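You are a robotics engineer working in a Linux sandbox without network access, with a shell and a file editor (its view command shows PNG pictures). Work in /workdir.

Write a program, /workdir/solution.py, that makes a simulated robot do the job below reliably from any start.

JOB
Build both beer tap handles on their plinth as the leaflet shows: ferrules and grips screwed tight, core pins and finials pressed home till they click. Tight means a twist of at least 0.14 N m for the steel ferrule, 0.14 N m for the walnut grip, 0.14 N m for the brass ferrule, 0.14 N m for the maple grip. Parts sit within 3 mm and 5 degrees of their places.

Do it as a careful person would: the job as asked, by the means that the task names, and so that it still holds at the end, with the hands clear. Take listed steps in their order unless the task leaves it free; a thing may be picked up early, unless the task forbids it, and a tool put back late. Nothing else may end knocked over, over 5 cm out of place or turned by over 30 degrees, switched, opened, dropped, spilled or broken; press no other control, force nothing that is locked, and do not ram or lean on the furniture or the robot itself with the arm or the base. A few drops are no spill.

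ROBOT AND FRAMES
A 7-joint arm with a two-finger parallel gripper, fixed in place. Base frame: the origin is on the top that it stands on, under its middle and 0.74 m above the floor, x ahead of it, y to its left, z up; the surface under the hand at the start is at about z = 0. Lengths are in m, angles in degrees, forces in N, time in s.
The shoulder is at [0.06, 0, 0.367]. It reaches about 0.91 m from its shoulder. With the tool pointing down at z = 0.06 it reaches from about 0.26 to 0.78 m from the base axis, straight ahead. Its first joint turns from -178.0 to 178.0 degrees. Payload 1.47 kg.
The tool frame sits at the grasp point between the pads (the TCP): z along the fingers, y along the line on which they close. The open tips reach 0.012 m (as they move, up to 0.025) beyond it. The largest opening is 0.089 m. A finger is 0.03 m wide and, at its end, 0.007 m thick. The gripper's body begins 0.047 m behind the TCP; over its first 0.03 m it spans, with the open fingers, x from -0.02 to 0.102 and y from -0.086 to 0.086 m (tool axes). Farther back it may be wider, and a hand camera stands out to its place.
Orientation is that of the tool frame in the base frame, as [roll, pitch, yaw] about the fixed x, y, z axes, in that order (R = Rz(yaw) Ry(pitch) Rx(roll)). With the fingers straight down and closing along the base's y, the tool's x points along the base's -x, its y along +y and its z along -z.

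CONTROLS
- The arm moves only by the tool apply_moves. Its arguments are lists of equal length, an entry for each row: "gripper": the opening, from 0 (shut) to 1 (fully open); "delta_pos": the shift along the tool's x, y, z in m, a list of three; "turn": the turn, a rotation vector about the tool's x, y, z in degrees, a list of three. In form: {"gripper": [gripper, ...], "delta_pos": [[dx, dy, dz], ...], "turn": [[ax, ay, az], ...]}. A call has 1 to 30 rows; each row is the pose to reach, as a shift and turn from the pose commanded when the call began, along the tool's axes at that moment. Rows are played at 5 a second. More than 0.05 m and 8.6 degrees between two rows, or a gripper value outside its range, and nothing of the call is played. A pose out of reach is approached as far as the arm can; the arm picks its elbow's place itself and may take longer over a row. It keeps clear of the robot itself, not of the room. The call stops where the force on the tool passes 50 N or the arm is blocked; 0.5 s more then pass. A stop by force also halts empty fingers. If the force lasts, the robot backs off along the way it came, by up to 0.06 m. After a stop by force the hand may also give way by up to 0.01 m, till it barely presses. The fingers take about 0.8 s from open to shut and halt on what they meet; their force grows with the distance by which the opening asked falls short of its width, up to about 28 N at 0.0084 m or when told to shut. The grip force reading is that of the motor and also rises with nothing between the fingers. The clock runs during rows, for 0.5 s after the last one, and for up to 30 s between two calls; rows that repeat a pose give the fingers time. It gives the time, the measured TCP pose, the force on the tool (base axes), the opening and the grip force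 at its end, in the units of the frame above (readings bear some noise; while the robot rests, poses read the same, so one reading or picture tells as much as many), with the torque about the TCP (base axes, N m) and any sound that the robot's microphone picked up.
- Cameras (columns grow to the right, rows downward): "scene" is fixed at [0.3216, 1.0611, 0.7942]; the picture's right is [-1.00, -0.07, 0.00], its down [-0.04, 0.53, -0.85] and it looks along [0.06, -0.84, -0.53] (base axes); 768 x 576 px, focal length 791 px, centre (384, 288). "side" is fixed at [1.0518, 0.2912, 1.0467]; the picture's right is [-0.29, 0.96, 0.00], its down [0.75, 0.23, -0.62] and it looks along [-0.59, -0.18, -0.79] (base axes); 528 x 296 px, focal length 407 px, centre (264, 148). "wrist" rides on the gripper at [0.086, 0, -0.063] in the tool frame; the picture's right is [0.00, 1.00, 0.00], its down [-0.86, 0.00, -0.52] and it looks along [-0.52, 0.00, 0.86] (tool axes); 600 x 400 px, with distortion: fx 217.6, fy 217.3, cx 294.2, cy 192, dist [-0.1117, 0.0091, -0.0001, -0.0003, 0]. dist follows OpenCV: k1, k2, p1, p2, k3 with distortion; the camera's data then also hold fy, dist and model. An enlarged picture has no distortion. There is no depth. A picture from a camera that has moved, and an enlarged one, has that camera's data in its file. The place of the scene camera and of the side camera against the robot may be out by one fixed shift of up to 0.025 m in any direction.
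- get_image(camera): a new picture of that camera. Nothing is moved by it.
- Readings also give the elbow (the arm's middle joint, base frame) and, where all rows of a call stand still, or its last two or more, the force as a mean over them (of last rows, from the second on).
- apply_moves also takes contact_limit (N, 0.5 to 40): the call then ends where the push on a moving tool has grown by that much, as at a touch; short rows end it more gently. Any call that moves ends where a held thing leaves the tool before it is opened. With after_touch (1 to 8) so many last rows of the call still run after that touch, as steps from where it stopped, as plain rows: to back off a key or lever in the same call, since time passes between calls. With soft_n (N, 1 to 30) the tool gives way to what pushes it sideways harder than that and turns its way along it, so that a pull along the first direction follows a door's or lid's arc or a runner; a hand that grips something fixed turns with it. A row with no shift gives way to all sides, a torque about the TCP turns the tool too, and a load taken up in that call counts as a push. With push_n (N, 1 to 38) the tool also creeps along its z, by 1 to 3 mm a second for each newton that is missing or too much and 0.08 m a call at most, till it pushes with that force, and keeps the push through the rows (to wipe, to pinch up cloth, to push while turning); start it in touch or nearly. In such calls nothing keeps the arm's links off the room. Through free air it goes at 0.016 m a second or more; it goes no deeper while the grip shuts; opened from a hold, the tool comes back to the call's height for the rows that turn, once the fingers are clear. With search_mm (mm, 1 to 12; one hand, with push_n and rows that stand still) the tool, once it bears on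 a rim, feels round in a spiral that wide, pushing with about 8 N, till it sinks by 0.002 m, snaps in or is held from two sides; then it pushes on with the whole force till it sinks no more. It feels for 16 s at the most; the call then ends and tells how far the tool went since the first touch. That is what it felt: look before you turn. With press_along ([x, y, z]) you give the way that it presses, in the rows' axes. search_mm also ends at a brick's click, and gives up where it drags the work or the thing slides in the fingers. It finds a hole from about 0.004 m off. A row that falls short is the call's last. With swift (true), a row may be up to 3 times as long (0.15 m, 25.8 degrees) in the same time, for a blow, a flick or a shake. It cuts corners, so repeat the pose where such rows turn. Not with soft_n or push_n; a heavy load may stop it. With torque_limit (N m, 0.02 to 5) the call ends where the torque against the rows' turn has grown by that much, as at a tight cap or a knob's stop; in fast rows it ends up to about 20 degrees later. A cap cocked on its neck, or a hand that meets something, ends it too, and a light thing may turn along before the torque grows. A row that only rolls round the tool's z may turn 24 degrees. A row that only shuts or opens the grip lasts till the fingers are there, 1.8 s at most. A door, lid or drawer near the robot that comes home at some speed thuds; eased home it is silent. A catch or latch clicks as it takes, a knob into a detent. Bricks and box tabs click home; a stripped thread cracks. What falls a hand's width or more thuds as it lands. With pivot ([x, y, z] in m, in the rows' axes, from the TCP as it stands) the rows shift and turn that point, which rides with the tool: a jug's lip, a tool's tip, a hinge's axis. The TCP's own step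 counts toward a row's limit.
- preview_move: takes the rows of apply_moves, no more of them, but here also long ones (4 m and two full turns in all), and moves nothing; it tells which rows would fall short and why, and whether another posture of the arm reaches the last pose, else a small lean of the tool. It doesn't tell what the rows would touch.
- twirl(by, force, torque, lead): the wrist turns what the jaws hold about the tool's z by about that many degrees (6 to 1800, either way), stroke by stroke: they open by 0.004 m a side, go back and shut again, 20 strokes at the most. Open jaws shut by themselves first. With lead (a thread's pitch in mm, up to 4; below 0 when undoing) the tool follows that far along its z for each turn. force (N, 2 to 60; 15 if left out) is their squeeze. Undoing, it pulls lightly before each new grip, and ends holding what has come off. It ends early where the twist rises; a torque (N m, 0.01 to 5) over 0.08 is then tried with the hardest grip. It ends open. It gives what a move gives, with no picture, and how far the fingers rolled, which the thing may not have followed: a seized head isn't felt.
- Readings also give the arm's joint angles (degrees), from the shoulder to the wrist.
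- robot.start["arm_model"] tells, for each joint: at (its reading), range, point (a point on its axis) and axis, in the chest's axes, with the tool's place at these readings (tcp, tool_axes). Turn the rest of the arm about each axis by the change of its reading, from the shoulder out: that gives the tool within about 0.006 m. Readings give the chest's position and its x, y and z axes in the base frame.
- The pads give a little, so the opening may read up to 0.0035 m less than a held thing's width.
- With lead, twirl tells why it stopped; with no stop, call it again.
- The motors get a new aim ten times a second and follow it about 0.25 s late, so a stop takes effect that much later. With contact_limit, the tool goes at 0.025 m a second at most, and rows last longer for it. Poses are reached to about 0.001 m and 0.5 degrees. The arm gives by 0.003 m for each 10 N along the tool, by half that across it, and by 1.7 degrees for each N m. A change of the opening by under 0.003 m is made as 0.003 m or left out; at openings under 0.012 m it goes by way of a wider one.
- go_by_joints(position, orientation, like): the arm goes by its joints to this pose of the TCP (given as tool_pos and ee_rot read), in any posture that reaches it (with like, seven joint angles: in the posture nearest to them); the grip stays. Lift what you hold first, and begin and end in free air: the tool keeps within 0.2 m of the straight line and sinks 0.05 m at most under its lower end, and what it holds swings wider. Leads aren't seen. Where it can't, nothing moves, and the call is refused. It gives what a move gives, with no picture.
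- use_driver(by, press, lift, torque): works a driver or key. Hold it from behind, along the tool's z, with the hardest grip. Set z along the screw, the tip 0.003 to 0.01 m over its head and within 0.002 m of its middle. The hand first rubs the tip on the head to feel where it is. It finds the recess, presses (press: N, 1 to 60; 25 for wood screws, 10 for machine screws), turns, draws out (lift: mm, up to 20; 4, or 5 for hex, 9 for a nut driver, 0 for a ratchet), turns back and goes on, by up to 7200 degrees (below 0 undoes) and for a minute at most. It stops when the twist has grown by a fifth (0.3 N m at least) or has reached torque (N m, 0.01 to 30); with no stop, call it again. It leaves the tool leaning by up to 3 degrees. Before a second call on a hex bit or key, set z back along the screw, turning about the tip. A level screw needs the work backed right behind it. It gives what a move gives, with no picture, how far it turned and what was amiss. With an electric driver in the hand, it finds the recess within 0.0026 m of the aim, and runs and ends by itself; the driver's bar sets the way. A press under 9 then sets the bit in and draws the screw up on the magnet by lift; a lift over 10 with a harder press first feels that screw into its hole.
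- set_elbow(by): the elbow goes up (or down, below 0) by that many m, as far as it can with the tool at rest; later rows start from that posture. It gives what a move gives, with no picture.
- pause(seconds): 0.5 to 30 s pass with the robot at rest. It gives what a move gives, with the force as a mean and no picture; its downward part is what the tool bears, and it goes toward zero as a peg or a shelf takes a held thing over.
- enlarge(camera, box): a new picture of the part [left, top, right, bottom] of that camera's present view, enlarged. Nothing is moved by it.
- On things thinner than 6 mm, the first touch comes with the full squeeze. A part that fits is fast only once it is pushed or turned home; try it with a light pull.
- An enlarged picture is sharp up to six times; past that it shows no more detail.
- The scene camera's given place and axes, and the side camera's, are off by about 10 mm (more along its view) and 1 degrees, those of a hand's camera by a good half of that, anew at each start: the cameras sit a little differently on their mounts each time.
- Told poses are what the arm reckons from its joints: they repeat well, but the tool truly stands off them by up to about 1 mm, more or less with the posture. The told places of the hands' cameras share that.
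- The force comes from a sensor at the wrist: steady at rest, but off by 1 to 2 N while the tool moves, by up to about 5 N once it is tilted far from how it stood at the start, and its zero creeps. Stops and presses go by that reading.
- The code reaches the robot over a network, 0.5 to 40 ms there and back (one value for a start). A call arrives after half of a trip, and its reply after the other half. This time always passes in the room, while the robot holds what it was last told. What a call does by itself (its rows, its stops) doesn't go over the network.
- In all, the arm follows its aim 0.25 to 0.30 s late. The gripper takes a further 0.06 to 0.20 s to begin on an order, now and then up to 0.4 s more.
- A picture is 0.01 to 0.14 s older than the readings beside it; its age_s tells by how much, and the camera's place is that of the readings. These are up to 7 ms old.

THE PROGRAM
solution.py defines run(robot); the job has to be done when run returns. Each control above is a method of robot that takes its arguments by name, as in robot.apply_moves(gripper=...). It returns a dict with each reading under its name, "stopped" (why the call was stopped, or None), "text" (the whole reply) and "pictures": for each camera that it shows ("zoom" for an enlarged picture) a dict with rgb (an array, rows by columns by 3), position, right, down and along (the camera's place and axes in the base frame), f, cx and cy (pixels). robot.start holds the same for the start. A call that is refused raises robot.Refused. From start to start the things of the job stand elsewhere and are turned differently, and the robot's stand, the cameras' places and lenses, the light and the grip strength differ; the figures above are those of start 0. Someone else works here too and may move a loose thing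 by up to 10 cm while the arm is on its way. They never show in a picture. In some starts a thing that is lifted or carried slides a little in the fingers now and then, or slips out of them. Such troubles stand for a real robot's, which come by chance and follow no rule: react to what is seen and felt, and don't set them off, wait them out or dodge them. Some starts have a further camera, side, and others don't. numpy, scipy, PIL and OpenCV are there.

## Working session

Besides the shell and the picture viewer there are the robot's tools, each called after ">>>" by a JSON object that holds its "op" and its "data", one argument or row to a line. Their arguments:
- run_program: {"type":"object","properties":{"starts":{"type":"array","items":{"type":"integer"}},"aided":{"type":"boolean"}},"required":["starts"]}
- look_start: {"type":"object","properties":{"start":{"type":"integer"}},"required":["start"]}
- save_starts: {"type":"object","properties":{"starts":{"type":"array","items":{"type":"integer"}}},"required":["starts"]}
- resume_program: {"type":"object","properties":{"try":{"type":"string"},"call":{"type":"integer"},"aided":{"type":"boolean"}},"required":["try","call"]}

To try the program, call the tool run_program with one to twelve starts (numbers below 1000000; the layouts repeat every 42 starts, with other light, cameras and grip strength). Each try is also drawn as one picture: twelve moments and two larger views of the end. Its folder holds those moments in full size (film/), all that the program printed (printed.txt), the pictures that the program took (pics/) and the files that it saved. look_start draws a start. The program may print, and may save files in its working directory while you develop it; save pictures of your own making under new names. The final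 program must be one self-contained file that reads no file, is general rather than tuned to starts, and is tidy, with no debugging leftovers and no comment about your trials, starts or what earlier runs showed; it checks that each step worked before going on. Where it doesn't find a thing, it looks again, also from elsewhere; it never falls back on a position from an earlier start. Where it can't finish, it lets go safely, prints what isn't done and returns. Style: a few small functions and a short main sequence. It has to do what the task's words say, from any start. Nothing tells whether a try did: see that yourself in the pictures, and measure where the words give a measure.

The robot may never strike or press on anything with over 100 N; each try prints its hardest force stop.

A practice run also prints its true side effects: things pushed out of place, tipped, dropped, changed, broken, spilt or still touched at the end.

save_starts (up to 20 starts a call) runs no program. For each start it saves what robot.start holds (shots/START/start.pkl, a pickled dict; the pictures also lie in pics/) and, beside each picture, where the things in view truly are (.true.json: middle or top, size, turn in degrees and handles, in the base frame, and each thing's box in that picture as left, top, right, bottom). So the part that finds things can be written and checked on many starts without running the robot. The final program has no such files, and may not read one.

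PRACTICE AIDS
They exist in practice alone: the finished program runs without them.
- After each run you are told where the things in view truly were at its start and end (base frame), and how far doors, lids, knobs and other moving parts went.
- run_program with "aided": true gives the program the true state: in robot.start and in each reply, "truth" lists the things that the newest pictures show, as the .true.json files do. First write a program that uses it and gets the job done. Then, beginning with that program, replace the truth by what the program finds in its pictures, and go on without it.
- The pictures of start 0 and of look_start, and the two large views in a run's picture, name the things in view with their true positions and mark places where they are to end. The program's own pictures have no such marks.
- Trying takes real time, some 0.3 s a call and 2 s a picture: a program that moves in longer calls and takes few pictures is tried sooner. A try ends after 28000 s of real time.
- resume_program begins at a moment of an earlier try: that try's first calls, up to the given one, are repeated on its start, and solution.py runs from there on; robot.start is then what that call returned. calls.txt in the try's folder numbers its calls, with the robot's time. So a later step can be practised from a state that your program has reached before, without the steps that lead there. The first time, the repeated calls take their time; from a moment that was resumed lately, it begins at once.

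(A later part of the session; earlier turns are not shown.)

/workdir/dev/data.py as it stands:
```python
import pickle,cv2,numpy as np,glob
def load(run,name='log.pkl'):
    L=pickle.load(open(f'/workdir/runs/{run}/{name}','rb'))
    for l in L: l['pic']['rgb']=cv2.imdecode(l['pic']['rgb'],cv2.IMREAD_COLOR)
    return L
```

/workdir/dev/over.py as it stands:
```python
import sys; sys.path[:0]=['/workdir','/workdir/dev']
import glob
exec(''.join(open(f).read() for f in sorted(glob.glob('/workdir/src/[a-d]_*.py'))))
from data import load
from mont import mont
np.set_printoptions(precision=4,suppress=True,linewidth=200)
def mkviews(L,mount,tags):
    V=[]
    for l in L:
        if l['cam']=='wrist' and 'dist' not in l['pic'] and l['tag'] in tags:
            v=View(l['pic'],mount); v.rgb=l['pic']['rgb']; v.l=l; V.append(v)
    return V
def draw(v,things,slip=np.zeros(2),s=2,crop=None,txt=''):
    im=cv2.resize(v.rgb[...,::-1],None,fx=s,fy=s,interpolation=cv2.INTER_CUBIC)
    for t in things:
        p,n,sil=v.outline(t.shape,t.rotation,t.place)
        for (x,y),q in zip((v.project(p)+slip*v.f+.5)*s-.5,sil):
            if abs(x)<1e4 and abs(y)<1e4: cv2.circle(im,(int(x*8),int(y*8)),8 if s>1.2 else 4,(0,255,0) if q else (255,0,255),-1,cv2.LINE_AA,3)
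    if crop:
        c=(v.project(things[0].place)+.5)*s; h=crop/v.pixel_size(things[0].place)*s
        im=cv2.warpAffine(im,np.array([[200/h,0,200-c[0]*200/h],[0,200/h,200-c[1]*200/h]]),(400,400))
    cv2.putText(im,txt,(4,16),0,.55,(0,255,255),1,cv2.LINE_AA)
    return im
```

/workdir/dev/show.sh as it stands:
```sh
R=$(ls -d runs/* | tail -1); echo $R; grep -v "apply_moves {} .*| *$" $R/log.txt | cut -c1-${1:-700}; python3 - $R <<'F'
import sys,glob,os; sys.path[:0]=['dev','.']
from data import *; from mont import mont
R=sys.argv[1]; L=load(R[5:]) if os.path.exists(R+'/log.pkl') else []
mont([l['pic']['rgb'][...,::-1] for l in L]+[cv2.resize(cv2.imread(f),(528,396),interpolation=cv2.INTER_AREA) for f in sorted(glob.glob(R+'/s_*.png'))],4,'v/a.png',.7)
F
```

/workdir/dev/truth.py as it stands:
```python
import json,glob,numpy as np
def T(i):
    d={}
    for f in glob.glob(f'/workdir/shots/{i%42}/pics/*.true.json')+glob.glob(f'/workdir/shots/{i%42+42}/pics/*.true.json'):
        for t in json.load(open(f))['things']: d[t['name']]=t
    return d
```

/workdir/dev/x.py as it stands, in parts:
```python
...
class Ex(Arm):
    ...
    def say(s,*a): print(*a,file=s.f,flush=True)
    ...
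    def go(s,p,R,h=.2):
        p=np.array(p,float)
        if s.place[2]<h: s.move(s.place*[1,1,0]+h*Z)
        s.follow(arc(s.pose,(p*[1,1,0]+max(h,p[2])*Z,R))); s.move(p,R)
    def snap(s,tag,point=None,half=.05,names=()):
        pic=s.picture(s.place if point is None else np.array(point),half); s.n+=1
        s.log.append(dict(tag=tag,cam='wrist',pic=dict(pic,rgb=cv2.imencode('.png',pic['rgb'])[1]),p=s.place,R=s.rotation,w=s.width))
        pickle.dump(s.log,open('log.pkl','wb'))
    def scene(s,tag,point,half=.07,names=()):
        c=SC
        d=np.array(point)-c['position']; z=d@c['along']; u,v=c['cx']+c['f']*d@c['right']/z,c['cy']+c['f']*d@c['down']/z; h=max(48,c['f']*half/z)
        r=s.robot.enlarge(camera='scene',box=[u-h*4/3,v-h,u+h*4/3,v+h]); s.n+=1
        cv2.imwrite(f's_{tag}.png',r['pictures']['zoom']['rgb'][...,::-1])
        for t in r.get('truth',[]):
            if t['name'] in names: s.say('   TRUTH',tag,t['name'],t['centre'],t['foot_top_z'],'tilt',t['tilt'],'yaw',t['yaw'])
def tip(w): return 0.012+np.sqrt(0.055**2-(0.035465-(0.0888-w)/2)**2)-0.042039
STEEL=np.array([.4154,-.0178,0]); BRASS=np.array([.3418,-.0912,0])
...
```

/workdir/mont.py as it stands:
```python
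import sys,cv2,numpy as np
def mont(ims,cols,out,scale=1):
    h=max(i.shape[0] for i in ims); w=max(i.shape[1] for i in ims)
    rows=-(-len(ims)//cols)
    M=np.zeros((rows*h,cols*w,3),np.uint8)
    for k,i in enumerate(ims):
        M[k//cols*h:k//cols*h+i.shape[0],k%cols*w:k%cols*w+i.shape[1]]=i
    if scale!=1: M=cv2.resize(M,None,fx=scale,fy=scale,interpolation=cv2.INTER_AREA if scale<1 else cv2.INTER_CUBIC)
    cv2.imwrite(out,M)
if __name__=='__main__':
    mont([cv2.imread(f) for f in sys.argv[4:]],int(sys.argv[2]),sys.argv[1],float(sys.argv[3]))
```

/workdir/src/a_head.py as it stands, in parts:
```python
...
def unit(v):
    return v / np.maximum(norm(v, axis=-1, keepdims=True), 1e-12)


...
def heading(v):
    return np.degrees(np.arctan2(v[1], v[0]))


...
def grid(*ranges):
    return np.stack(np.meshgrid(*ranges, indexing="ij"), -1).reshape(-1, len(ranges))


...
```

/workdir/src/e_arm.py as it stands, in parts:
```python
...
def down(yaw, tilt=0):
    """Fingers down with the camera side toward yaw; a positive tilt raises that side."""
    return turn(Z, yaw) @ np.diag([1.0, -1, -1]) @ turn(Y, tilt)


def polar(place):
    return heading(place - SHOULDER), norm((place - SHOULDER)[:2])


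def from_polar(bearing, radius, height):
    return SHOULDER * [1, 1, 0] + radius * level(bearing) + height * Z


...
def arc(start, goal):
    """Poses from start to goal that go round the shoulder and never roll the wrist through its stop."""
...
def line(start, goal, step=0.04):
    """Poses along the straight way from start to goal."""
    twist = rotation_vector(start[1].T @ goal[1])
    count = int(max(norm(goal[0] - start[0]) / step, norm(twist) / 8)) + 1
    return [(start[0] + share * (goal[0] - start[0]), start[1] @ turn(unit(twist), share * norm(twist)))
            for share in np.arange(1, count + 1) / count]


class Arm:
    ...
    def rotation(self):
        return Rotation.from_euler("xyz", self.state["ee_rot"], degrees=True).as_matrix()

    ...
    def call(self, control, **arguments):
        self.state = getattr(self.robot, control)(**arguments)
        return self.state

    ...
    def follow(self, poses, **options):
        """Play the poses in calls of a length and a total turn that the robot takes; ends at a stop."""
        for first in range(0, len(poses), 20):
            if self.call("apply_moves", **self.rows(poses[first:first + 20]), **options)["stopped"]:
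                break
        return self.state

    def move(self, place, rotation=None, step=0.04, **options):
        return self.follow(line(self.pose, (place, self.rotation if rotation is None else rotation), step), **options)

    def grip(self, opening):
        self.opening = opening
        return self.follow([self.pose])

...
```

```bash
cd /workdir; R=$(ls -d runs/* | tail -1); sed -E 's/apply_moves \{\} t [0-9.]+ \[[^]]*\]//; s/q \[[^]]*\]//; s/mean force: \[[^]]*\]//; s/F \[[^]]*\]//' $R/log.txt; tail -3 runs/009_start9/calls.txt
```

```text
1  [-179.3, 0.4, 58.1]  T [0.0, -0.06, 0.0]  w 0.0252 28.1 | 
2 pause {'seconds': 1} t 152.2 [0.4171, -0.0176, 0.0555] [-179.4, 0.4, 58.0]  T [0.01, -0.06, -0.02]  w 0.0252 27.2 | 
TRUTH [(-167.0, [0.024, 0.061])]
3  [-179.4, 0.4, 57.4]  T [-0.07, -0.06, 0.25]  w 0.0252 27.7 | 
TRUTH [(-168.0, [0.024, 0.061])]
4  [-179.5, 0.3, 56.3]  T [0.01, -0.05, 0.18]  w 0.0252 28.1 | 
5  [-179.5, 0.3, 55.6]  T [0.0, -0.05, 0.23]  w 0.0252 27.4 | 
6  [-179.4, 0.4, 54.5]  T [0.03, -0.12, 0.28]  w 0.0252 28.3 | 
TRUTH [(-169.0, [0.024, 0.061])]
7  [-179.5, 0.3, 49.8]  T [0.03, -0.07, 0.34]  w 0.0255 28.0 | 
8  [-179.2, 0.5, 44.4]  T [-0.05, -0.14, 0.19]  w 0.0258 27.9 | 
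9  [-179.3, 0.4, 39.4]  T [-0.02, -0.09, 0.22]  w 0.0258 28.1 | 
TRUTH [(-169.0, [0.024, 0.061])]
10  [-179.7, 0.7, 34.6]  T [-0.06, -0.08, 0.16]  w 0.0255 27.9 | 
11  [-179.8, 0.7, 29.2]  T [0.01, -0.03, 0.06]  w 0.0255 27.5 | 
12  [-179.8, 1.0, 24.5]  T [-0.06, -0.07, 0.32]  w 0.0252 27.7 | 
TRUTH [(-169.0, [0.024, 0.061])]
13  [-179.8, 0.9, 19.5]  T [-0.05, -0.06, 0.36]  w 0.0255 27.4 | 
14  [-179.8, 0.9, 14.3]  T [-0.01, -0.03, 0.29]  w 0.0258 27.4 | 
15  [-179.9, 0.8, 9.2]  T [-0.01, -0.05, 0.19]  w 0.0258 27.8 | 
TRUTH [(-169.0, [0.024, 0.061])]
16  [-179.9, 0.8, 4.5]  T [0.03, -0.02, 0.13]  w 0.0255 27.9 | 
TRUTH [(-169.0, [0.024, 0.061])]
17  [-179.9, 0.8, 5.1]  T [0.06, -0.08, -0.25]  w 0.0255 27.8 | 
18  [-179.9, 0.8, 6.6]  T [0.03, -0.04, -0.25]  w 0.0255 27.7 | 
19  [-179.9, 0.8, 8.2]  T [0.01, 0.01, -0.24]  w 0.0255 27.8 | 
20  [-179.9, 0.8, 9.5]  T [-0.02, 0.0, -0.23]  w 0.0255 27.8 | 
21  [-179.9, 0.8, 11.1]  T [-0.05, -0.03, -0.23]  w 0.0255 27.4 | 
22  [-179.9, 0.8, 12.7]  T [0.01, -0.03, -0.22]  w 0.0255 27.7 | 
23  [-179.9, 0.8, 14.1]  T [0.01, -0.02, -0.21]  w 0.0255 27.4 | 
24  [-179.9, 0.8, 15.8]  T [-0.01, -0.05, -0.18]  w 0.0255 27.6 | 
25  [-179.9, 0.8, 17.0]  T [0.0, -0.03, -0.17]  w 0.0255 27.9 | 
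26  [-179.9, 0.8, 18.8]  T [-0.03, -0.03, -0.15]  w 0.0255 27.8 | 
27  [-179.9, 0.8, 20.0]  T [0.01, 0.0, -0.15]  w 0.0255 28.3 | 
28  [-179.9, 0.8, 21.6]  T [-0.05, -0.05, -0.12]  w 0.0255 27.2 | 
TRUTH [(-152.0, [0.024, 0.061])]
50 92.3 s enlarge
51 149.4 s twirl
52 149.5 s enlarge
```

```bash
cd /workdir; cat >> dev/x.py <<'E'
def take(a,c,tipz,w,yaw=0,extra=.016):
    c=np.array([*c[:2],0]); R=down(polar(c)[0]+yaw); a.opening=w+extra
    a.go(c+(tipz+tip(w)+.05)*Z,R,.26); a.move(c+(tipz+tip(w))*Z,contact_limit=5); a.grip(0)
    a.move(a.place+.05*Z,step=.01)
def put(a,tag,N,drop,top,yaw=0,off=(0,0),n=5):
    "drop: TCP height over the part's foot"
    P=STEEL+[.0007+off[0],off[1],0]; R=down(polar(P)[0]+yaw)
    a.go(P+(top+.006+drop)*Z,R,.29); a.snap(tag,P+top*Z)
    a.move(a.place-.016*Z,step=.002,contact_limit=3); a.scene(tag+'1',P+top*Z,names=N)
    a.follow([a.pose]*2,push_n=n,search_mm=4); a.scene(tag+'2',P+top*Z,names=N)
E
cat > dev/x2.py <<'E'
def run(robot):
    a=Ex(robot); N=['walnut grip']; a.opening=.045
    a.move(a.place+.25*Z); p=from_polar(0,.42,.36); R=down(0); a.follow(arc(a.pose,(p,R)))
    try: a.call('go_by_joints',position=p.tolist(),orientation=Rotation.from_matrix(R).as_euler('xyz',degrees=True).tolist(),like=[0,0,0,110,0,70,0])
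    except robot.Refused as e: a.say(e)
    c=np.array([.314,.007,.016]); ax=unit(np.array([.11,-.99,.082])); foot=c-.031*ax; t=-12
    R=down(heading(ax),t); w=.033
    low=.003+.015*np.sin(np.radians(-t))+tip(w)*np.cos(np.radians(t))
    p=foot+.042*ax; p=p-R[:,2]*(low-p[2])/np.cos(np.radians(t))
    a.opening=.05; a.go(p-.05*R[:,2],R); a.move(p,contact_limit=5); a.grip(0); a.snap('held',c)
    loc=(foot-a.place)@a.rotation
    a.move(a.place+.1*Z)
    S=np.array([.40,.28,0]); R=down(polar(S)[0]-70,85.3+t)
    a.go(S+.02*Z-R@loc,R); a.call('pause',seconds=.5); a.scene('a_air',S+.03*Z,names=N)
    a.move(S-.003*Z-R@loc,step=.003,contact_limit=3); a.scene('a_down',S+.03*Z,names=N)
    a.grip(.05); a.scene('a_rel',S+.03*Z,names=N)
    a.move(a.place-.04*a.rotation[:,2])
    take(a,S,.035,.034); put(a,'b_grip',N,.035+tip(.034),.061)
    for k in range(3):
        r=a.call('twirl',by=1800,force=15,torque=.22,lead=1.4); a.scene(f'c{k}',STEEL+.08*Z,names=N)
        if r['stopped']: break
    N=['steel core pin']
    take(a,[.605,.039],.085,.010); put(a,'d_pin',N,.071+tip(.01),.111)
    a.follow([a.pose]*8,push_n=20); a.scene('e',STEEL+.13*Z,names=N)
E
cat src/a_head.py src/e_arm.py dev/x.py dev/x2.py > solution.py
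```

```text
(no output)
```

>>> {"op": "resume_program", "data": {
  "try": "009_start9",
  "call": 52,
  "aided": true
}}

```text
start 9: the program ran to its end; ended at 336 s after 53 calls; force stops 0; side effects: tap pin a is still touched; picture: runs/011_start9/film.png
truly, at the start (base frame, m): red collar middle [0.622, 0.19, 0.006], turned 120.0 degrees; white collar middle [0.523, 0.136, 0.02], turned -128.0 degrees; wooden barrel middle [0.367, 0.117, 0.021], turned -123.0 degrees; black collar middle [0.275, -0.218, 0.019], turned -142.0 degrees; blue collar middle [0.454, -0.116, 0.006], turned -14.0 degrees; wooden hop cone middle [0.407, -0.199, 0.021], turned -60.0 degrees; steel ferrule middle [0.301, 0.132, 0.013], turned 9.0 degrees; walnut grip middle [0.314, 0.007, 0.016], turned 40.0 degrees; steel core pin middle [0.605, 0.039, 0.063], turned 45.0 degrees; steel finial middle [0.504, 0.276, 0.015], turned -56.0 degrees; brass ferrule middle [0.087, -0.261, 0.013], turned 48.0 degrees; maple grip middle [0.213, -0.343, 0.016], turned 178.0 degrees; brass core pin middle [0.287, -0.289, 0.063], turned 36.0 degrees; brass finial middle [0.262, 0.016, 0.016], turned 116.0 degrees; barrel handle rack middle [0.535, 0.108, 0.02], turned -135.0 degrees; tap handle leaflet middle [0.578, -0.231, 0.133], turned -133.0 degrees
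truly, at the end (base frame, m): red collar middle [0.622, 0.19, 0.006], turned 120.0 degrees; white collar middle [0.523, 0.136, 0.02], turned -128.0 degrees; wooden barrel middle [0.367, 0.117, 0.021], turned -123.0 degrees; black collar middle [0.275, -0.218, 0.019], turned -142.0 degrees; blue collar middle [0.454, -0.116, 0.006], turned -14.0 degrees; wooden hop cone middle [0.407, -0.199, 0.021], turned -60.0 degrees; steel ferrule middle [0.417, -0.018, 0.043], turned -168.0 degrees; walnut grip middle [0.417, -0.018, 0.079], turned 102.0 degrees; steel core pin middle [0.418, -0.018, 0.141], turned 35.0 degrees; steel finial middle [0.504, 0.276, 0.015], turned -56.0 degrees; brass ferrule middle [0.087, -0.261, 0.013], turned 48.0 degrees; maple grip middle [0.213, -0.343, 0.016], turned 178.0 degrees; brass core pin middle [0.287, -0.289, 0.063], turned 36.0 degrees; brass finial middle [0.262, 0.016, 0.016], turned 116.0 degrees; barrel handle rack middle [0.535, 0.108, 0.02], turned -135.0 degrees; tap handle leaflet middle [0.578, -0.231, 0.133], turned -133.0 degrees
```

```bash
cd /workdir; bash dev/show.sh 520
```

```text
runs/011_start9
3 go_by_joints {'position': [0.48, 0.0, 0.36], 'orientation': [180.0, 0.0, 0.0], 'like': [0, 0, 0, 110, 0, 70, 0]} t 158.5 [0.4798, 0.0004, 0.3599] [-180.0, 0.0, 0.1] F [0.1, 0.4, -0.3] T [-0.06, 0.02, 0.01] q [3, -11, -2, 123, 0, 68, 0] w 0.0449 0.0 | 
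6 apply_moves {'contact_limit': 5} t 165.3 [0.3161, -0.0065, 0.0302] [179.8, 12.5, -83.4] F [-0.5, 0.6, 0.0] T [-0.1, -0.07, -0.02] q [-8, 20, 10, 159, 70, 10, 15] w 0.0496 0.2 | 
7 apply_moves {} t 167.1 [0.3163, -0.0065, 0.0303] [179.8, 12.4, -83.4] F [-0.5, 0.8, 0.2] T [-0.11, -0.08, -0.02] q [-8, 19, 10, 159, 70, 10, 15] w 0.0333 27.7 | mean force: [-0.36, 0.53, 0.25]
13 pause {'seconds': 0.5} t 176.7 [0.3888, 0.2874, 0.0659] [179.7, -73.3, -30.2] F [4.0, -4.1, 0.6] T [0.26, 0.29, 0.27] q [58, 49, 13, 119, -82, 85, 168] w 0.0333 27.7 | mean force: [4.04, -3.98, 0.56]
   TRUTH a_air walnut grip [0.4, 0.28, 0.05] [0.019, 0.082] tilt 1 yaw 143.0
15 apply_moves {'contact_limit': 3} t 179.0 [0.3887, 0.287, 0.0465] [179.8, -73.3, -30.3] F [4.5, -3.4, 1.4] T [0.23, 0.29, 0.15] q [58, 52, 12, 117, -82, 85, 170] w 0.0333 27.3 | stopped in row 8: the force on the tool changed by as much as was asked; the commanded pose now lies on the row's line, as far along as the tool got
   TRUTH a_down walnut grip [0.4, 0.28, 0.031] [0.0, 0.062] tilt 1 yaw 143.0
17 apply_moves {} t 180.0 [0.3887, 0.287, 0.0464] [179.7, -73.3, -30.3] F [3.9, -3.9, 0.7] T [0.23, 0.26, 0.24] q [58, 53, 12, 117, -82, 84, 170] w 0.05 0.2 | mean force: [4.11, -3.74, 0.87]
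   TRUTH a_rel walnut grip [0.4, 0.28, 0.031] [0.0, 0.062] tilt 0 yaw 143.0
23 apply_moves {'contact_limit': 5} t 190.7 [0.3999, 0.2794, 0.0595] [-179.9, 0.3, 39.4] F [-0.2, 0.0, 0.1] T [0.0, -0.04, 0.01] q [35, 27, 4, 134, -5, 20, 4] w 0.05 0.1 | 
24 apply_moves {} t 191.9 [0.3997, 0.2793, 0.0596] [-179.9, 0.3, 39.4] F [-0.2, 0.0, 0.6] T [-0.03, -0.02, 0.0] q [35, 27, 4, 134, -5, 20, 4] w 0.0326 27.2 | mean force: [-0.23, -0.06, 0.42]
30 apply_moves {'contact_limit': 3} t 201.1 [0.4165, -0.0172, 0.1191] [179.9, -0.1, -2.7] F [-0.4, -0.1, -0.2] T [0.01, -0.05, 0.01] q [12, 6, -14, 152, 3, 22, -2] w 0.0326 28.1 | stopped in row 6: the force on the tool changed by as much as was asked; the commanded pose now lies on the row's line, as far along as the tool got
   TRUTH b_grip1 walnut grip [0.417, -0.017, 0.091] [0.06, 0.122] tilt 0 yaw 101.0
32 apply_moves {'push_n': 5, 'search_mm': 4} t 208.0 [0.4156, -0.0178, 0.113] [-179.9, -0.3, -3.0] F [1.0, 1.1, 0.1] T [0.02, -0.03, 0.01] q [12, 7, -14, 153, 5, 20, -3] w 0.0326 27.6 | mean force: [-1.22, 0.75, 4.06] ; the tool went since the first touch: [-0.0003, -0.0001, 0.0] ; stopped in row 2: it sank and bears again, or is held from two sides; the commanded pose is now the measured one
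   TRUTH b_grip2 walnut grip [0.416, -0.018, 0.084] [0.053, 0.115] tilt 0 yaw 101.0
34 twirl {'by': 1800, 'force': 15, 'torque': 0.22, 'lead': 1.4} t 273.5 [0.4164, -0.0179, 0.1103] [179.9, -0.7, 156.0] F [-0.1, -0.2, -0.1] T [0.02, -0.01, -0.01] q [62, 17, -59, 150, 35, 26, 175] w 0.0483 0.2 | mean force: [-0.06, -0.1, -0.06] ; fingers rolled: 1100.0 ; strokes: 7
   TRUTH c0 walnut grip [0.416, -0.018, 0.081] [0.05, 0.112] tilt 0 yaw 81.0
36 twirl {'by': 1800, 'force': 15, 'torque': 0.22, 'lead': 1.4} t 309.6 [0.4167, -0.018, 0.1089] [179.5, 0.1, -124.3] F [-0.3, -0.1, 0.0] T [0.0, -0.04, 0.0] q [38, 10, -37, 152, 17, 22, 108] w 0.049 0.1 | mean force: [-0.27, 0.03, 0.01] ; fingers rolled: 308.0 ; strokes: 4 ; stopped: the twist at the wrist rose to the torque asked for
   TRUTH c1 walnut grip [0.416, -0.018, 0.079] [0.048, 0.11] tilt 0 yaw 102.0
41 apply_moves {'contact_limit': 5} t 318.9 [0.6046, 0.0391, 0.1092] [179.9, -0.2, 3.8] F [-0.6, -0.1, 0.1] T [0.01, -0.08, 0.01] q [31, 37, -29, 110, 27, 40, -18] w 0.0255 0.1 | 
42 apply_moves {} t 320.1 [0.6046, 0.0391, 0.1092] [179.9, -0.2, 3.8] F [-0.4, 0.0, 0.2] T [-0.01, -0.05, 0.01] q [31, 37, -29, 110, 27, 40, -18] w 0.0099 27.9 | mean force: [-0.2, -0.11, 0.14]
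48 apply_moves {'contact_limit': 3} t 327.9 [0.4166, -0.0181, 0.2034] [-180.0, 0.0, -3.1] F [-0.3, 0.0, -0.5] T [0.02, -0.05, 0.0] q [38, -13, -42, 150, -13, 41, 10] w 0.0099 28.0 | stopped in row 7: the force on the tool changed by as much as was asked; the commanded pose now lies on the row's line, as far along as the tool got
   TRUTH d_pin1 steel core pin [0.416, -0.018, 0.157] [0.108, 0.206] tilt 0 yaw 38.0
50 apply_moves {'push_n': 5, 'search_mm': 4} t 334.0 [0.4149, -0.0183, 0.1932] [-180.0, 0.0, -3.1] F [0.2, 0.4, 0.7] T [0.05, -0.09, 0.0] q [38, -11, -42, 151, -12, 38, 9] w 0.0099 27.5 | mean force: [-0.14, 0.27, 3.51] ; the tool went since the first touch: [-0.0021, -0.0002, -0.0057] ; stopped in row 2: it sank and bears again, or is held from two sides; the commanded pose is now the measured one
   TRUTH d_pin2 steel core pin [0.415, -0.018, 0.147] [0.098, 0.196] tilt 1 yaw 37.0
52 apply_moves {'push_n': 20} t 336.2 [0.4194, -0.0184, 0.1869] [-179.8, -0.5, -3.1] F [-2.1, 1.1, 19.4] T [0.02, 0.03, 0.0] q [39, -9, -43, 150, -10, 36, 8] w 0.0099 28.2 | mean force: [-1.02, 0.56, 14.23] ; heard: snap
   TRUTH e steel core pin [0.418, -0.018, 0.141] [0.092, 0.19] tilt 2 yaw 35.0
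```

View /workdir/v/a.png

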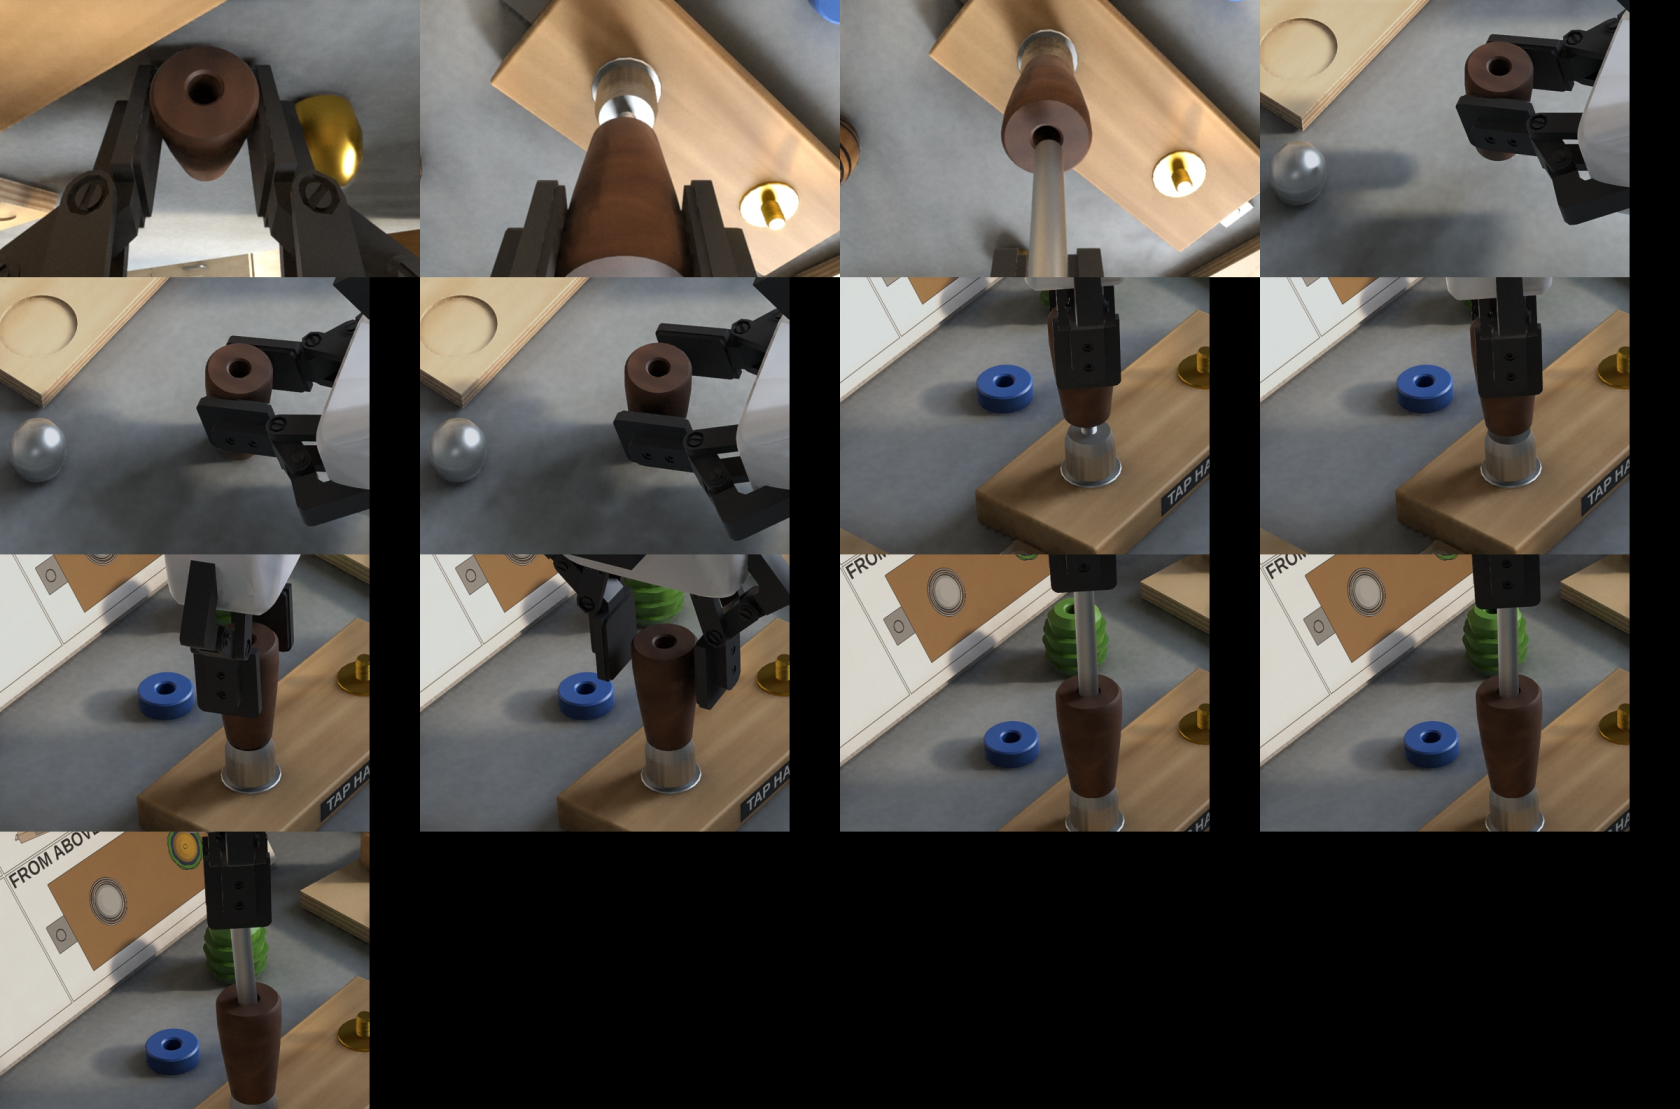

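```bash
cd /workdir; tail -1 runs/011_start9/calls.txt; cat > dev/x2.py <<'E'
def run(robot):
    a=Ex(robot); a.opening=0; N=['steel core pin']
    a.follow([a.pose]*3,push_n=1); a.grip(.03); a.scene('a',STEEL+.13*Z,names=N)
    a.move(a.place+.08*Z)
    def thread(tag,N,drop,low):
        P=STEEL+[.0007,0,0]; R=down(polar(P)[0])
        a.go(P+(.196+drop)*Z,R,.29); a.snap(tag,P+.19*Z)
        a.move(a.place-.02*Z,step=.002,contact_limit=2.5); a.scene(tag+'1',P+.19*Z,names=N)
        if a.state['stopped']: a.follow([a.pose]*2,push_n=3,search_mm=4); a.scene(tag+'2',P+.19*Z,names=N)
        a.move(a.place*[1,1,0]+(low+drop)*Z,step=.004,contact_limit=4); a.scene(tag+'3',P+.16*Z,names=N)
        a.grip(a.width+.012); a.move(a.place*[1,1,0]+.26*Z);  a.scene(tag+'4',P+.16*Z,names=N)
    take(a,[.622,.19],.002,.036); thread('b',['red collar'],.002+tip(.036),.124)
    take(a,[.367,.117],.012,.040); thread('c',['wooden barrel'],.012+tip(.04),.120)
    take(a,[.523,.136],.016,.032); thread('d',['white collar'],.002+tip(.032),.162)
    N=['steel finial','steel core pin']
    take(a,[.504,.276],.004,.030); put(a,'e',N,.004+tip(.03),.19)
    a.follow([a.pose]*8,push_n=20); a.scene('f',STEEL+.19*Z,names=N)
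    a.follow([a.pose]*3,push_n=1); a.grip(.045);a.move(a.place+.08*Z); a.scene('g',STEEL+.16*Z,names=N+['red collar','white collar','wooden barrel'])
E
cat src/a_head.py src/e_arm.py dev/x.py dev/x2.py > solution.py
```

```text
105 336.2 s enlarge
```

>>> {"op": "resume_program", "data": {
  "try": "011_start9",
  "call": 105,
  "aided": true
}}

```text
start 9: the program ran to its end; ended at 465 s after 75 calls; force stops 0; side effects: none; picture: runs/012_start9/film.png
truly, at the start (base frame, m): red collar middle [0.622, 0.19, 0.006], turned 120.0 degrees; white collar middle [0.523, 0.136, 0.02], turned -128.0 degrees; wooden barrel middle [0.367, 0.117, 0.021], turned -123.0 degrees; black collar middle [0.275, -0.218, 0.019], turned -142.0 degrees; blue collar middle [0.454, -0.116, 0.006], turned -14.0 degrees; wooden hop cone middle [0.407, -0.199, 0.021], turned -60.0 degrees; steel ferrule middle [0.301, 0.132, 0.013], turned 9.0 degrees; walnut grip middle [0.314, 0.007, 0.016], turned 40.0 degrees; steel core pin middle [0.605, 0.039, 0.063], turned 45.0 degrees; steel finial middle [0.504, 0.276, 0.015], turned -56.0 degrees; brass ferrule middle [0.087, -0.261, 0.013], turned 48.0 degrees; maple grip middle [0.213, -0.343, 0.016], turned 178.0 degrees; brass core pin middle [0.287, -0.289, 0.063], turned 36.0 degrees; brass finial middle [0.262, 0.016, 0.016], turned 116.0 degrees; barrel handle rack middle [0.535, 0.108, 0.02], turned -135.0 degrees; tap handle leaflet middle [0.578, -0.231, 0.133], turned -133.0 degrees
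truly, at the end (base frame, m): red collar middle [0.417, -0.018, 0.116], turned 108.0 degrees; white collar middle [0.418, -0.019, 0.17], turned -138.0 degrees; wooden barrel middle [0.417, -0.019, 0.143], turned -126.0 degrees; black collar middle [0.275, -0.218, 0.019], turned -142.0 degrees; blue collar middle [0.454, -0.116, 0.006], turned -14.0 degrees; wooden hop cone middle [0.407, -0.199, 0.021], turned -60.0 degrees; steel ferrule middle [0.416, -0.018, 0.043], turned -168.0 degrees; walnut grip middle [0.416, -0.018, 0.079], turned 102.0 degrees; steel core pin middle [0.417, -0.019, 0.141], turned 58.0 degrees; steel finial middle [0.418, -0.02, 0.191], turned -87.0 degrees; brass ferrule middle [0.087, -0.261, 0.013], turned 48.0 degrees; maple grip middle [0.213, -0.343, 0.016], turned 178.0 degrees; brass core pin middle [0.287, -0.289, 0.063], turned 36.0 degrees; brass finial middle [0.262, 0.016, 0.016], turned 116.0 degrees; barrel handle rack middle [0.535, 0.108, 0.02], turned -135.0 degrees; tap handle leaflet middle [0.578, -0.231, 0.133], turned -133.0 degrees
```

```bash
cd /workdir; bash dev/show.sh 900 | sed -E 's/ q \[[^]]*\]//; s/ T \[[^]]*\]//; s/; the commanded.*//; s/the force on the tool changed by as much as was asked/contact/'
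```

```text
runs/012_start9
1 apply_moves {'push_n': 1} t 337.4 [0.416, -0.018, 0.1871] [-180.0, -0.3, -3.1] F [2.3, -0.1, 0.4] w 0.0099 27.5 | mean force: [1.65, 0.42, 3.52]
2 apply_moves {} t 338.6 [0.4149, -0.018, 0.1867] [-179.9, 0.1, -3.1] F [0.0, -0.1, 0.0] w 0.0299 0.0 | mean force: [0.35, -0.25, 0.57]
   TRUTH a steel core pin [0.416, -0.018, 0.141] [0.092, 0.19] tilt 1 yaw 35.0
7 apply_moves {'contact_limit': 5} t 346.2 [0.6226, 0.1905, 0.0268] [-179.9, -0.1, 18.7] F [-0.3, 0.2, 0.2] w 0.052 0.0 | 
8 apply_moves {} t 347.4 [0.6225, 0.1905, 0.0268] [-179.9, -0.1, 18.7] F [-0.4, -0.1, 0.1] w 0.0354 27.8 | mean force: [-0.34, 0.05, 0.14]
14 apply_moves {'contact_limit': 2.5} t 356.8 [0.4167, -0.0178, 0.2027] [179.8, 0.1, -3.1] F [-0.1, -0.5, 0.2] w 0.0347 28.1 | 
   TRUTH b1 red collar [0.416, -0.018, 0.182] [0.176, 0.188] tilt 0 yaw 101.0
16 apply_moves {'contact_limit': 4} t 360.2 [0.417, -0.0181, 0.1504] [179.8, 0.0, -3.1] F [0.0, -0.1, 0.0] w 0.0347 27.7 | 
   TRUTH b3 red collar [0.416, -0.018, 0.13] [0.124, 0.136] tilt 0 yaw 101.0
18 apply_moves {} t 361.7 [0.4169, -0.0181, 0.1503] [179.8, 0.0, -3.1] F [0.2, -0.1, 0.1] w 0.0473 0.2 | mean force: [0.04, -0.1, 0.1]
   TRUTH b4 red collar [0.417, -0.018, 0.116] [0.11, 0.122] tilt 0 yaw 102.0
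23 apply_moves {'contact_limit': 5} t 368.8 [0.3669, 0.1176, 0.0352] [179.9, 0.0, 20.7] F [0.2, 0.1, 0.4] w 0.0561 0.0 | 
24 apply_moves {} t 369.9 [0.367, 0.1176, 0.0355] [-180.0, 0.0, 20.7] F [-0.2, -0.2, 0.6] w 0.0388 27.7 | mean force: [-0.21, -0.02, 0.64]
30 apply_moves {'contact_limit': 2.5} t 379.8 [0.4162, -0.0183, 0.2117] [-179.7, -0.3, -2.8] F [-0.3, 0.4, -0.3] w 0.0388 27.9 | 
   TRUTH c1 wooden barrel [0.416, -0.018, 0.197] [0.176, 0.218] tilt 0 yaw -146.0
32 apply_moves {'contact_limit': 4} t 383.5 [0.416, -0.0184, 0.1578] [-179.7, -0.3, -2.8] F [-0.2, 0.2, 0.7] w 0.0388 27.8 | stopped in row 14: contact
   TRUTH c3 wooden barrel [0.416, -0.018, 0.143] [0.122, 0.165] tilt 0 yaw -146.0
34 apply_moves {} t 384.7 [0.4159, -0.0184, 0.1578] [-179.7, -0.3, -2.8] F [-0.1, 0.1, -0.1] w 0.0507 0.0 | mean force: [-0.21, 0.11, 0.14]
   TRUTH c4 wooden barrel [0.416, -0.018, 0.143] [0.122, 0.164] tilt 0 yaw -146.0
40 apply_moves {'contact_limit': 5} t 394.8 [0.5228, 0.1359, 0.0403] [-180.0, -0.1, 16.2] F [-0.1, -0.3, 0.1] w 0.0476 0.1 | 
41 apply_moves {} t 395.9 [0.5227, 0.1358, 0.0403] [-180.0, -0.1, 16.2] F [-0.1, -0.2, -0.2] w 0.0316 28.0 | mean force: [-0.13, -0.23, 0.09]
47 apply_moves {'contact_limit': 2.5} t 404.0 [0.4159, -0.0172, 0.214] [-179.9, 0.0, -3.0] F [0.0, -0.3, -0.1] w 0.0316 27.9 | stopped in row 7: contact
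   TRUTH d1 white collar [0.416, -0.017, 0.194] [0.188, 0.2] tilt 0 yaw -147.0
49 apply_moves {'push_n': 3, 'search_mm': 4} t 425.0 [0.4163, -0.0217, 0.1905] [-179.7, -0.3, -2.7] F [1.8, 2.1, 2.0] w 0.0313 27.4 | mean force: [-0.08, -0.26, 2.54] ; the tool went since the first touch: [-0.0001, -0.0047, 0.0001]
   TRUTH d2 white collar [0.416, -0.022, 0.171] [0.165, 0.177] tilt 1 yaw -141.0
51 apply_moves {'contact_limit': 4} t 426.1 [0.4157, -0.0214, 0.1902] [-179.7, -0.5, -2.8] F [1.4, 0.6, 0.8] w 0.0313 28.1 | stopped in row 1: contact
   TRUTH d3 white collar [0.415, -0.021, 0.171] [0.164, 0.177] tilt 1 yaw -140.0
53 apply_moves {} t 427.4 [0.4145, -0.0219, 0.1902] [179.9, 0.1, -2.8] F [0.2, -0.3, 0.6] w 0.0432 0.0 | mean force: [0.45, 0.16, 0.54]
   TRUTH d4 white collar [0.416, -0.02, 0.17] [0.164, 0.176] tilt 0 yaw -137.0
59 apply_moves {'contact_limit': 5} t 438.1 [0.5034, 0.2761, 0.029] [179.9, -0.1, 32.2] F [0.0, -0.2, 0.0] w 0.0462 0.0 | 
60 apply_moves {} t 439.3 [0.5032, 0.276, 0.0288] [179.9, -0.1, 32.2] F [0.1, -0.4, 0.4] w 0.0289 28.2 | mean force: [0.02, -0.04, 0.33]
66 apply_moves {'contact_limit': 3} t 447.7 [0.417, -0.0171, 0.2192] [-180.0, 0.0, -3.0] F [-0.2, 0.0, 0.4] w 0.0289 27.9 | stopped in row 5: contact
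   TRUTH e1 steel core pin [0.416, -0.019, 0.142] [0.092, 0.191] tilt 1 yaw 54.0
   TRUTH e1 steel finial [0.418, -0.017, 0.205] [0.19, 0.22] tilt 0 yaw -88.0
68 apply_moves {'push_n': 5, 'search_mm': 4} t 459.1 [0.4184, -0.0206, 0.207] [-179.2, 0.5, -3.0] F [-0.8, 0.6, 1.0] w 0.0289 27.8 | mean force: [-0.2, 0.45, 3.66] ; the tool went since the first touch: [0.0012, -0.0037, -0.0124] ; stopped in row 2: it sank and bears again, or is held from two sides
   TRUTH e2 steel core pin [0.418, -0.019, 0.141] [0.092, 0.191] tilt 2 yaw 58.0
   TRUTH e2 steel finial [0.419, -0.02, 0.193] [0.178, 0.207] tilt 1 yaw -88.0
70 apply_moves {'push_n': 20} t 461.4 [0.4213, -0.0203, 0.2049] [-179.1, -0.1, -2.9] F [-3.9, 1.2, 18.8] w 0.0289 28.0 | mean force: [-2.98, 0.92, 16.55] ; heard: snap
   TRUTH f steel core pin [0.419, -0.019, 0.141] [0.092, 0.19] tilt 4 yaw 58.0
   TRUTH f steel finial [0.422, -0.02, 0.191] [0.175, 0.207] tilt 4 yaw -87.0
72 apply_moves {'push_n': 1} t 462.6 [0.4184, -0.0207, 0.2053] [-179.1, 0.2, -2.9] F [-0.4, 0.5, -1.6] w 0.0289 27.7 | mean force: [-0.47, 0.87, 2.8]
73 apply_moves {} t 463.7 [0.4184, -0.0206, 0.2053] [-179.1, 0.2, -2.9] F [-0.1, 0.1, 0.1] w 0.0449 0.1 | mean force: [-0.35, 0.03, -0.18]
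   TRUTH g red collar [0.417, -0.018, 0.116] [0.11, 0.122] tilt 0 yaw 108.0
   TRUTH g white collar [0.418, -0.019, 0.17] [0.164, 0.176] tilt 0 yaw -138.0
   TRUTH g wooden barrel [0.417, -0.019, 0.143] [0.122, 0.164] tilt 0 yaw -126.0
   TRUTH g steel core pin [0.417, -0.019, 0.141] [0.092, 0.191] tilt 2 yaw 58.0
   TRUTH g steel finial [0.418, -0.02, 0.191] [0.176, 0.206] tilt 2 yaw -87.0
```

View /workdir/v/a.png

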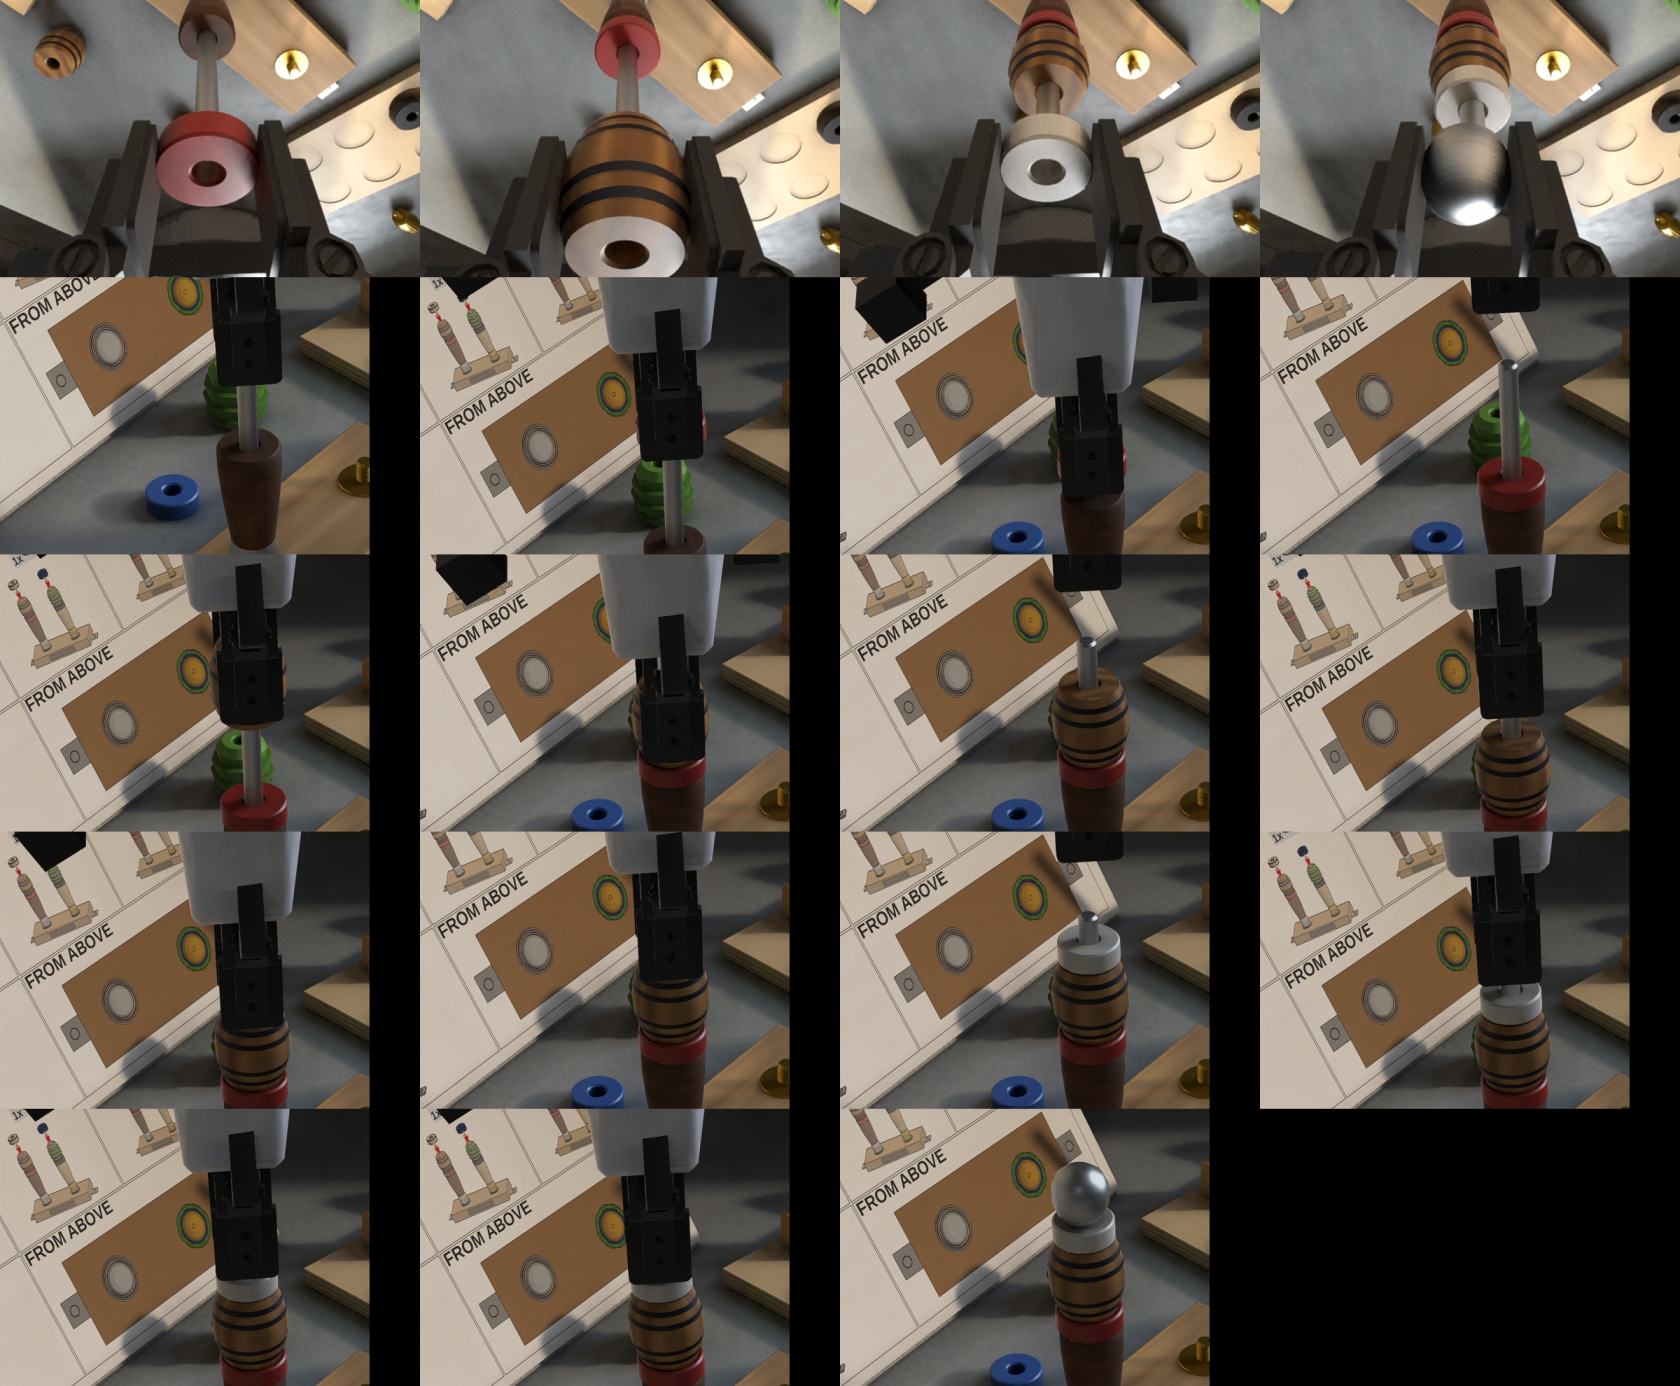

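```bash
cd /workdir; cat > dev/w.py <<'E'
from over import *
from truth import T
import pickle
ims=[]
for i in (0,1,2,3,5,6,7,10,12,14,17,21,23,28,30,32,39,41):
    s=pickle.load(open(f'shots/{i}/start.pkl','rb')); t=T(i); c=s['pictures']['scene']
    A,B=[np.array(t[n+' core pin']['centre'])*[1,1,0] for n in('steel','brass')]
    u=unit(B-A); v=np.cross(Z,u); o=(A+B)/2-.08*v
    g=grid(np.arange(.7,-.6,-.005),np.arange(-.9,.9,.005)); P=o+g[:,1:]*u+g[:,:1]*v
    d=P-c['position']; z=d@c['along']; px=np.stack([c['cx']+c['f']*(d@c['right'])/z,c['cy']+c['f']*(d@c['down'])/z],-1).reshape(260,360,2).astype(np.float32)
    im=cv2.remap(c['rgb'][...,::-1],px,None,cv2.INTER_LINEAR); im=(255*(im/255)**.6).astype(np.uint8)
    for x in(-.6,0,.6): cv2.line(im,(int((x+.9)/.005),0),(int((x+.9)/.005),260),(0,255,255),1)
    for y in(.4,0,-.4): cv2.line(im,(0,int((.7-y)/.005)),(360,int((.7-y)/.005)),(0,255,255),1)
    q=np.array([.06,0,0])-o; cv2.circle(im,(int((q@u+.9)/.005),int((.7-q@v)/.005)),5,(0,0,255),-1); cv2.putText(im,str(i),(3,14),0,.5,(0,0,255))
    ims.append(im)
mont(ims,5,'v/a.png')
E
python3 dev/w.py
```

```text
(no output)
```

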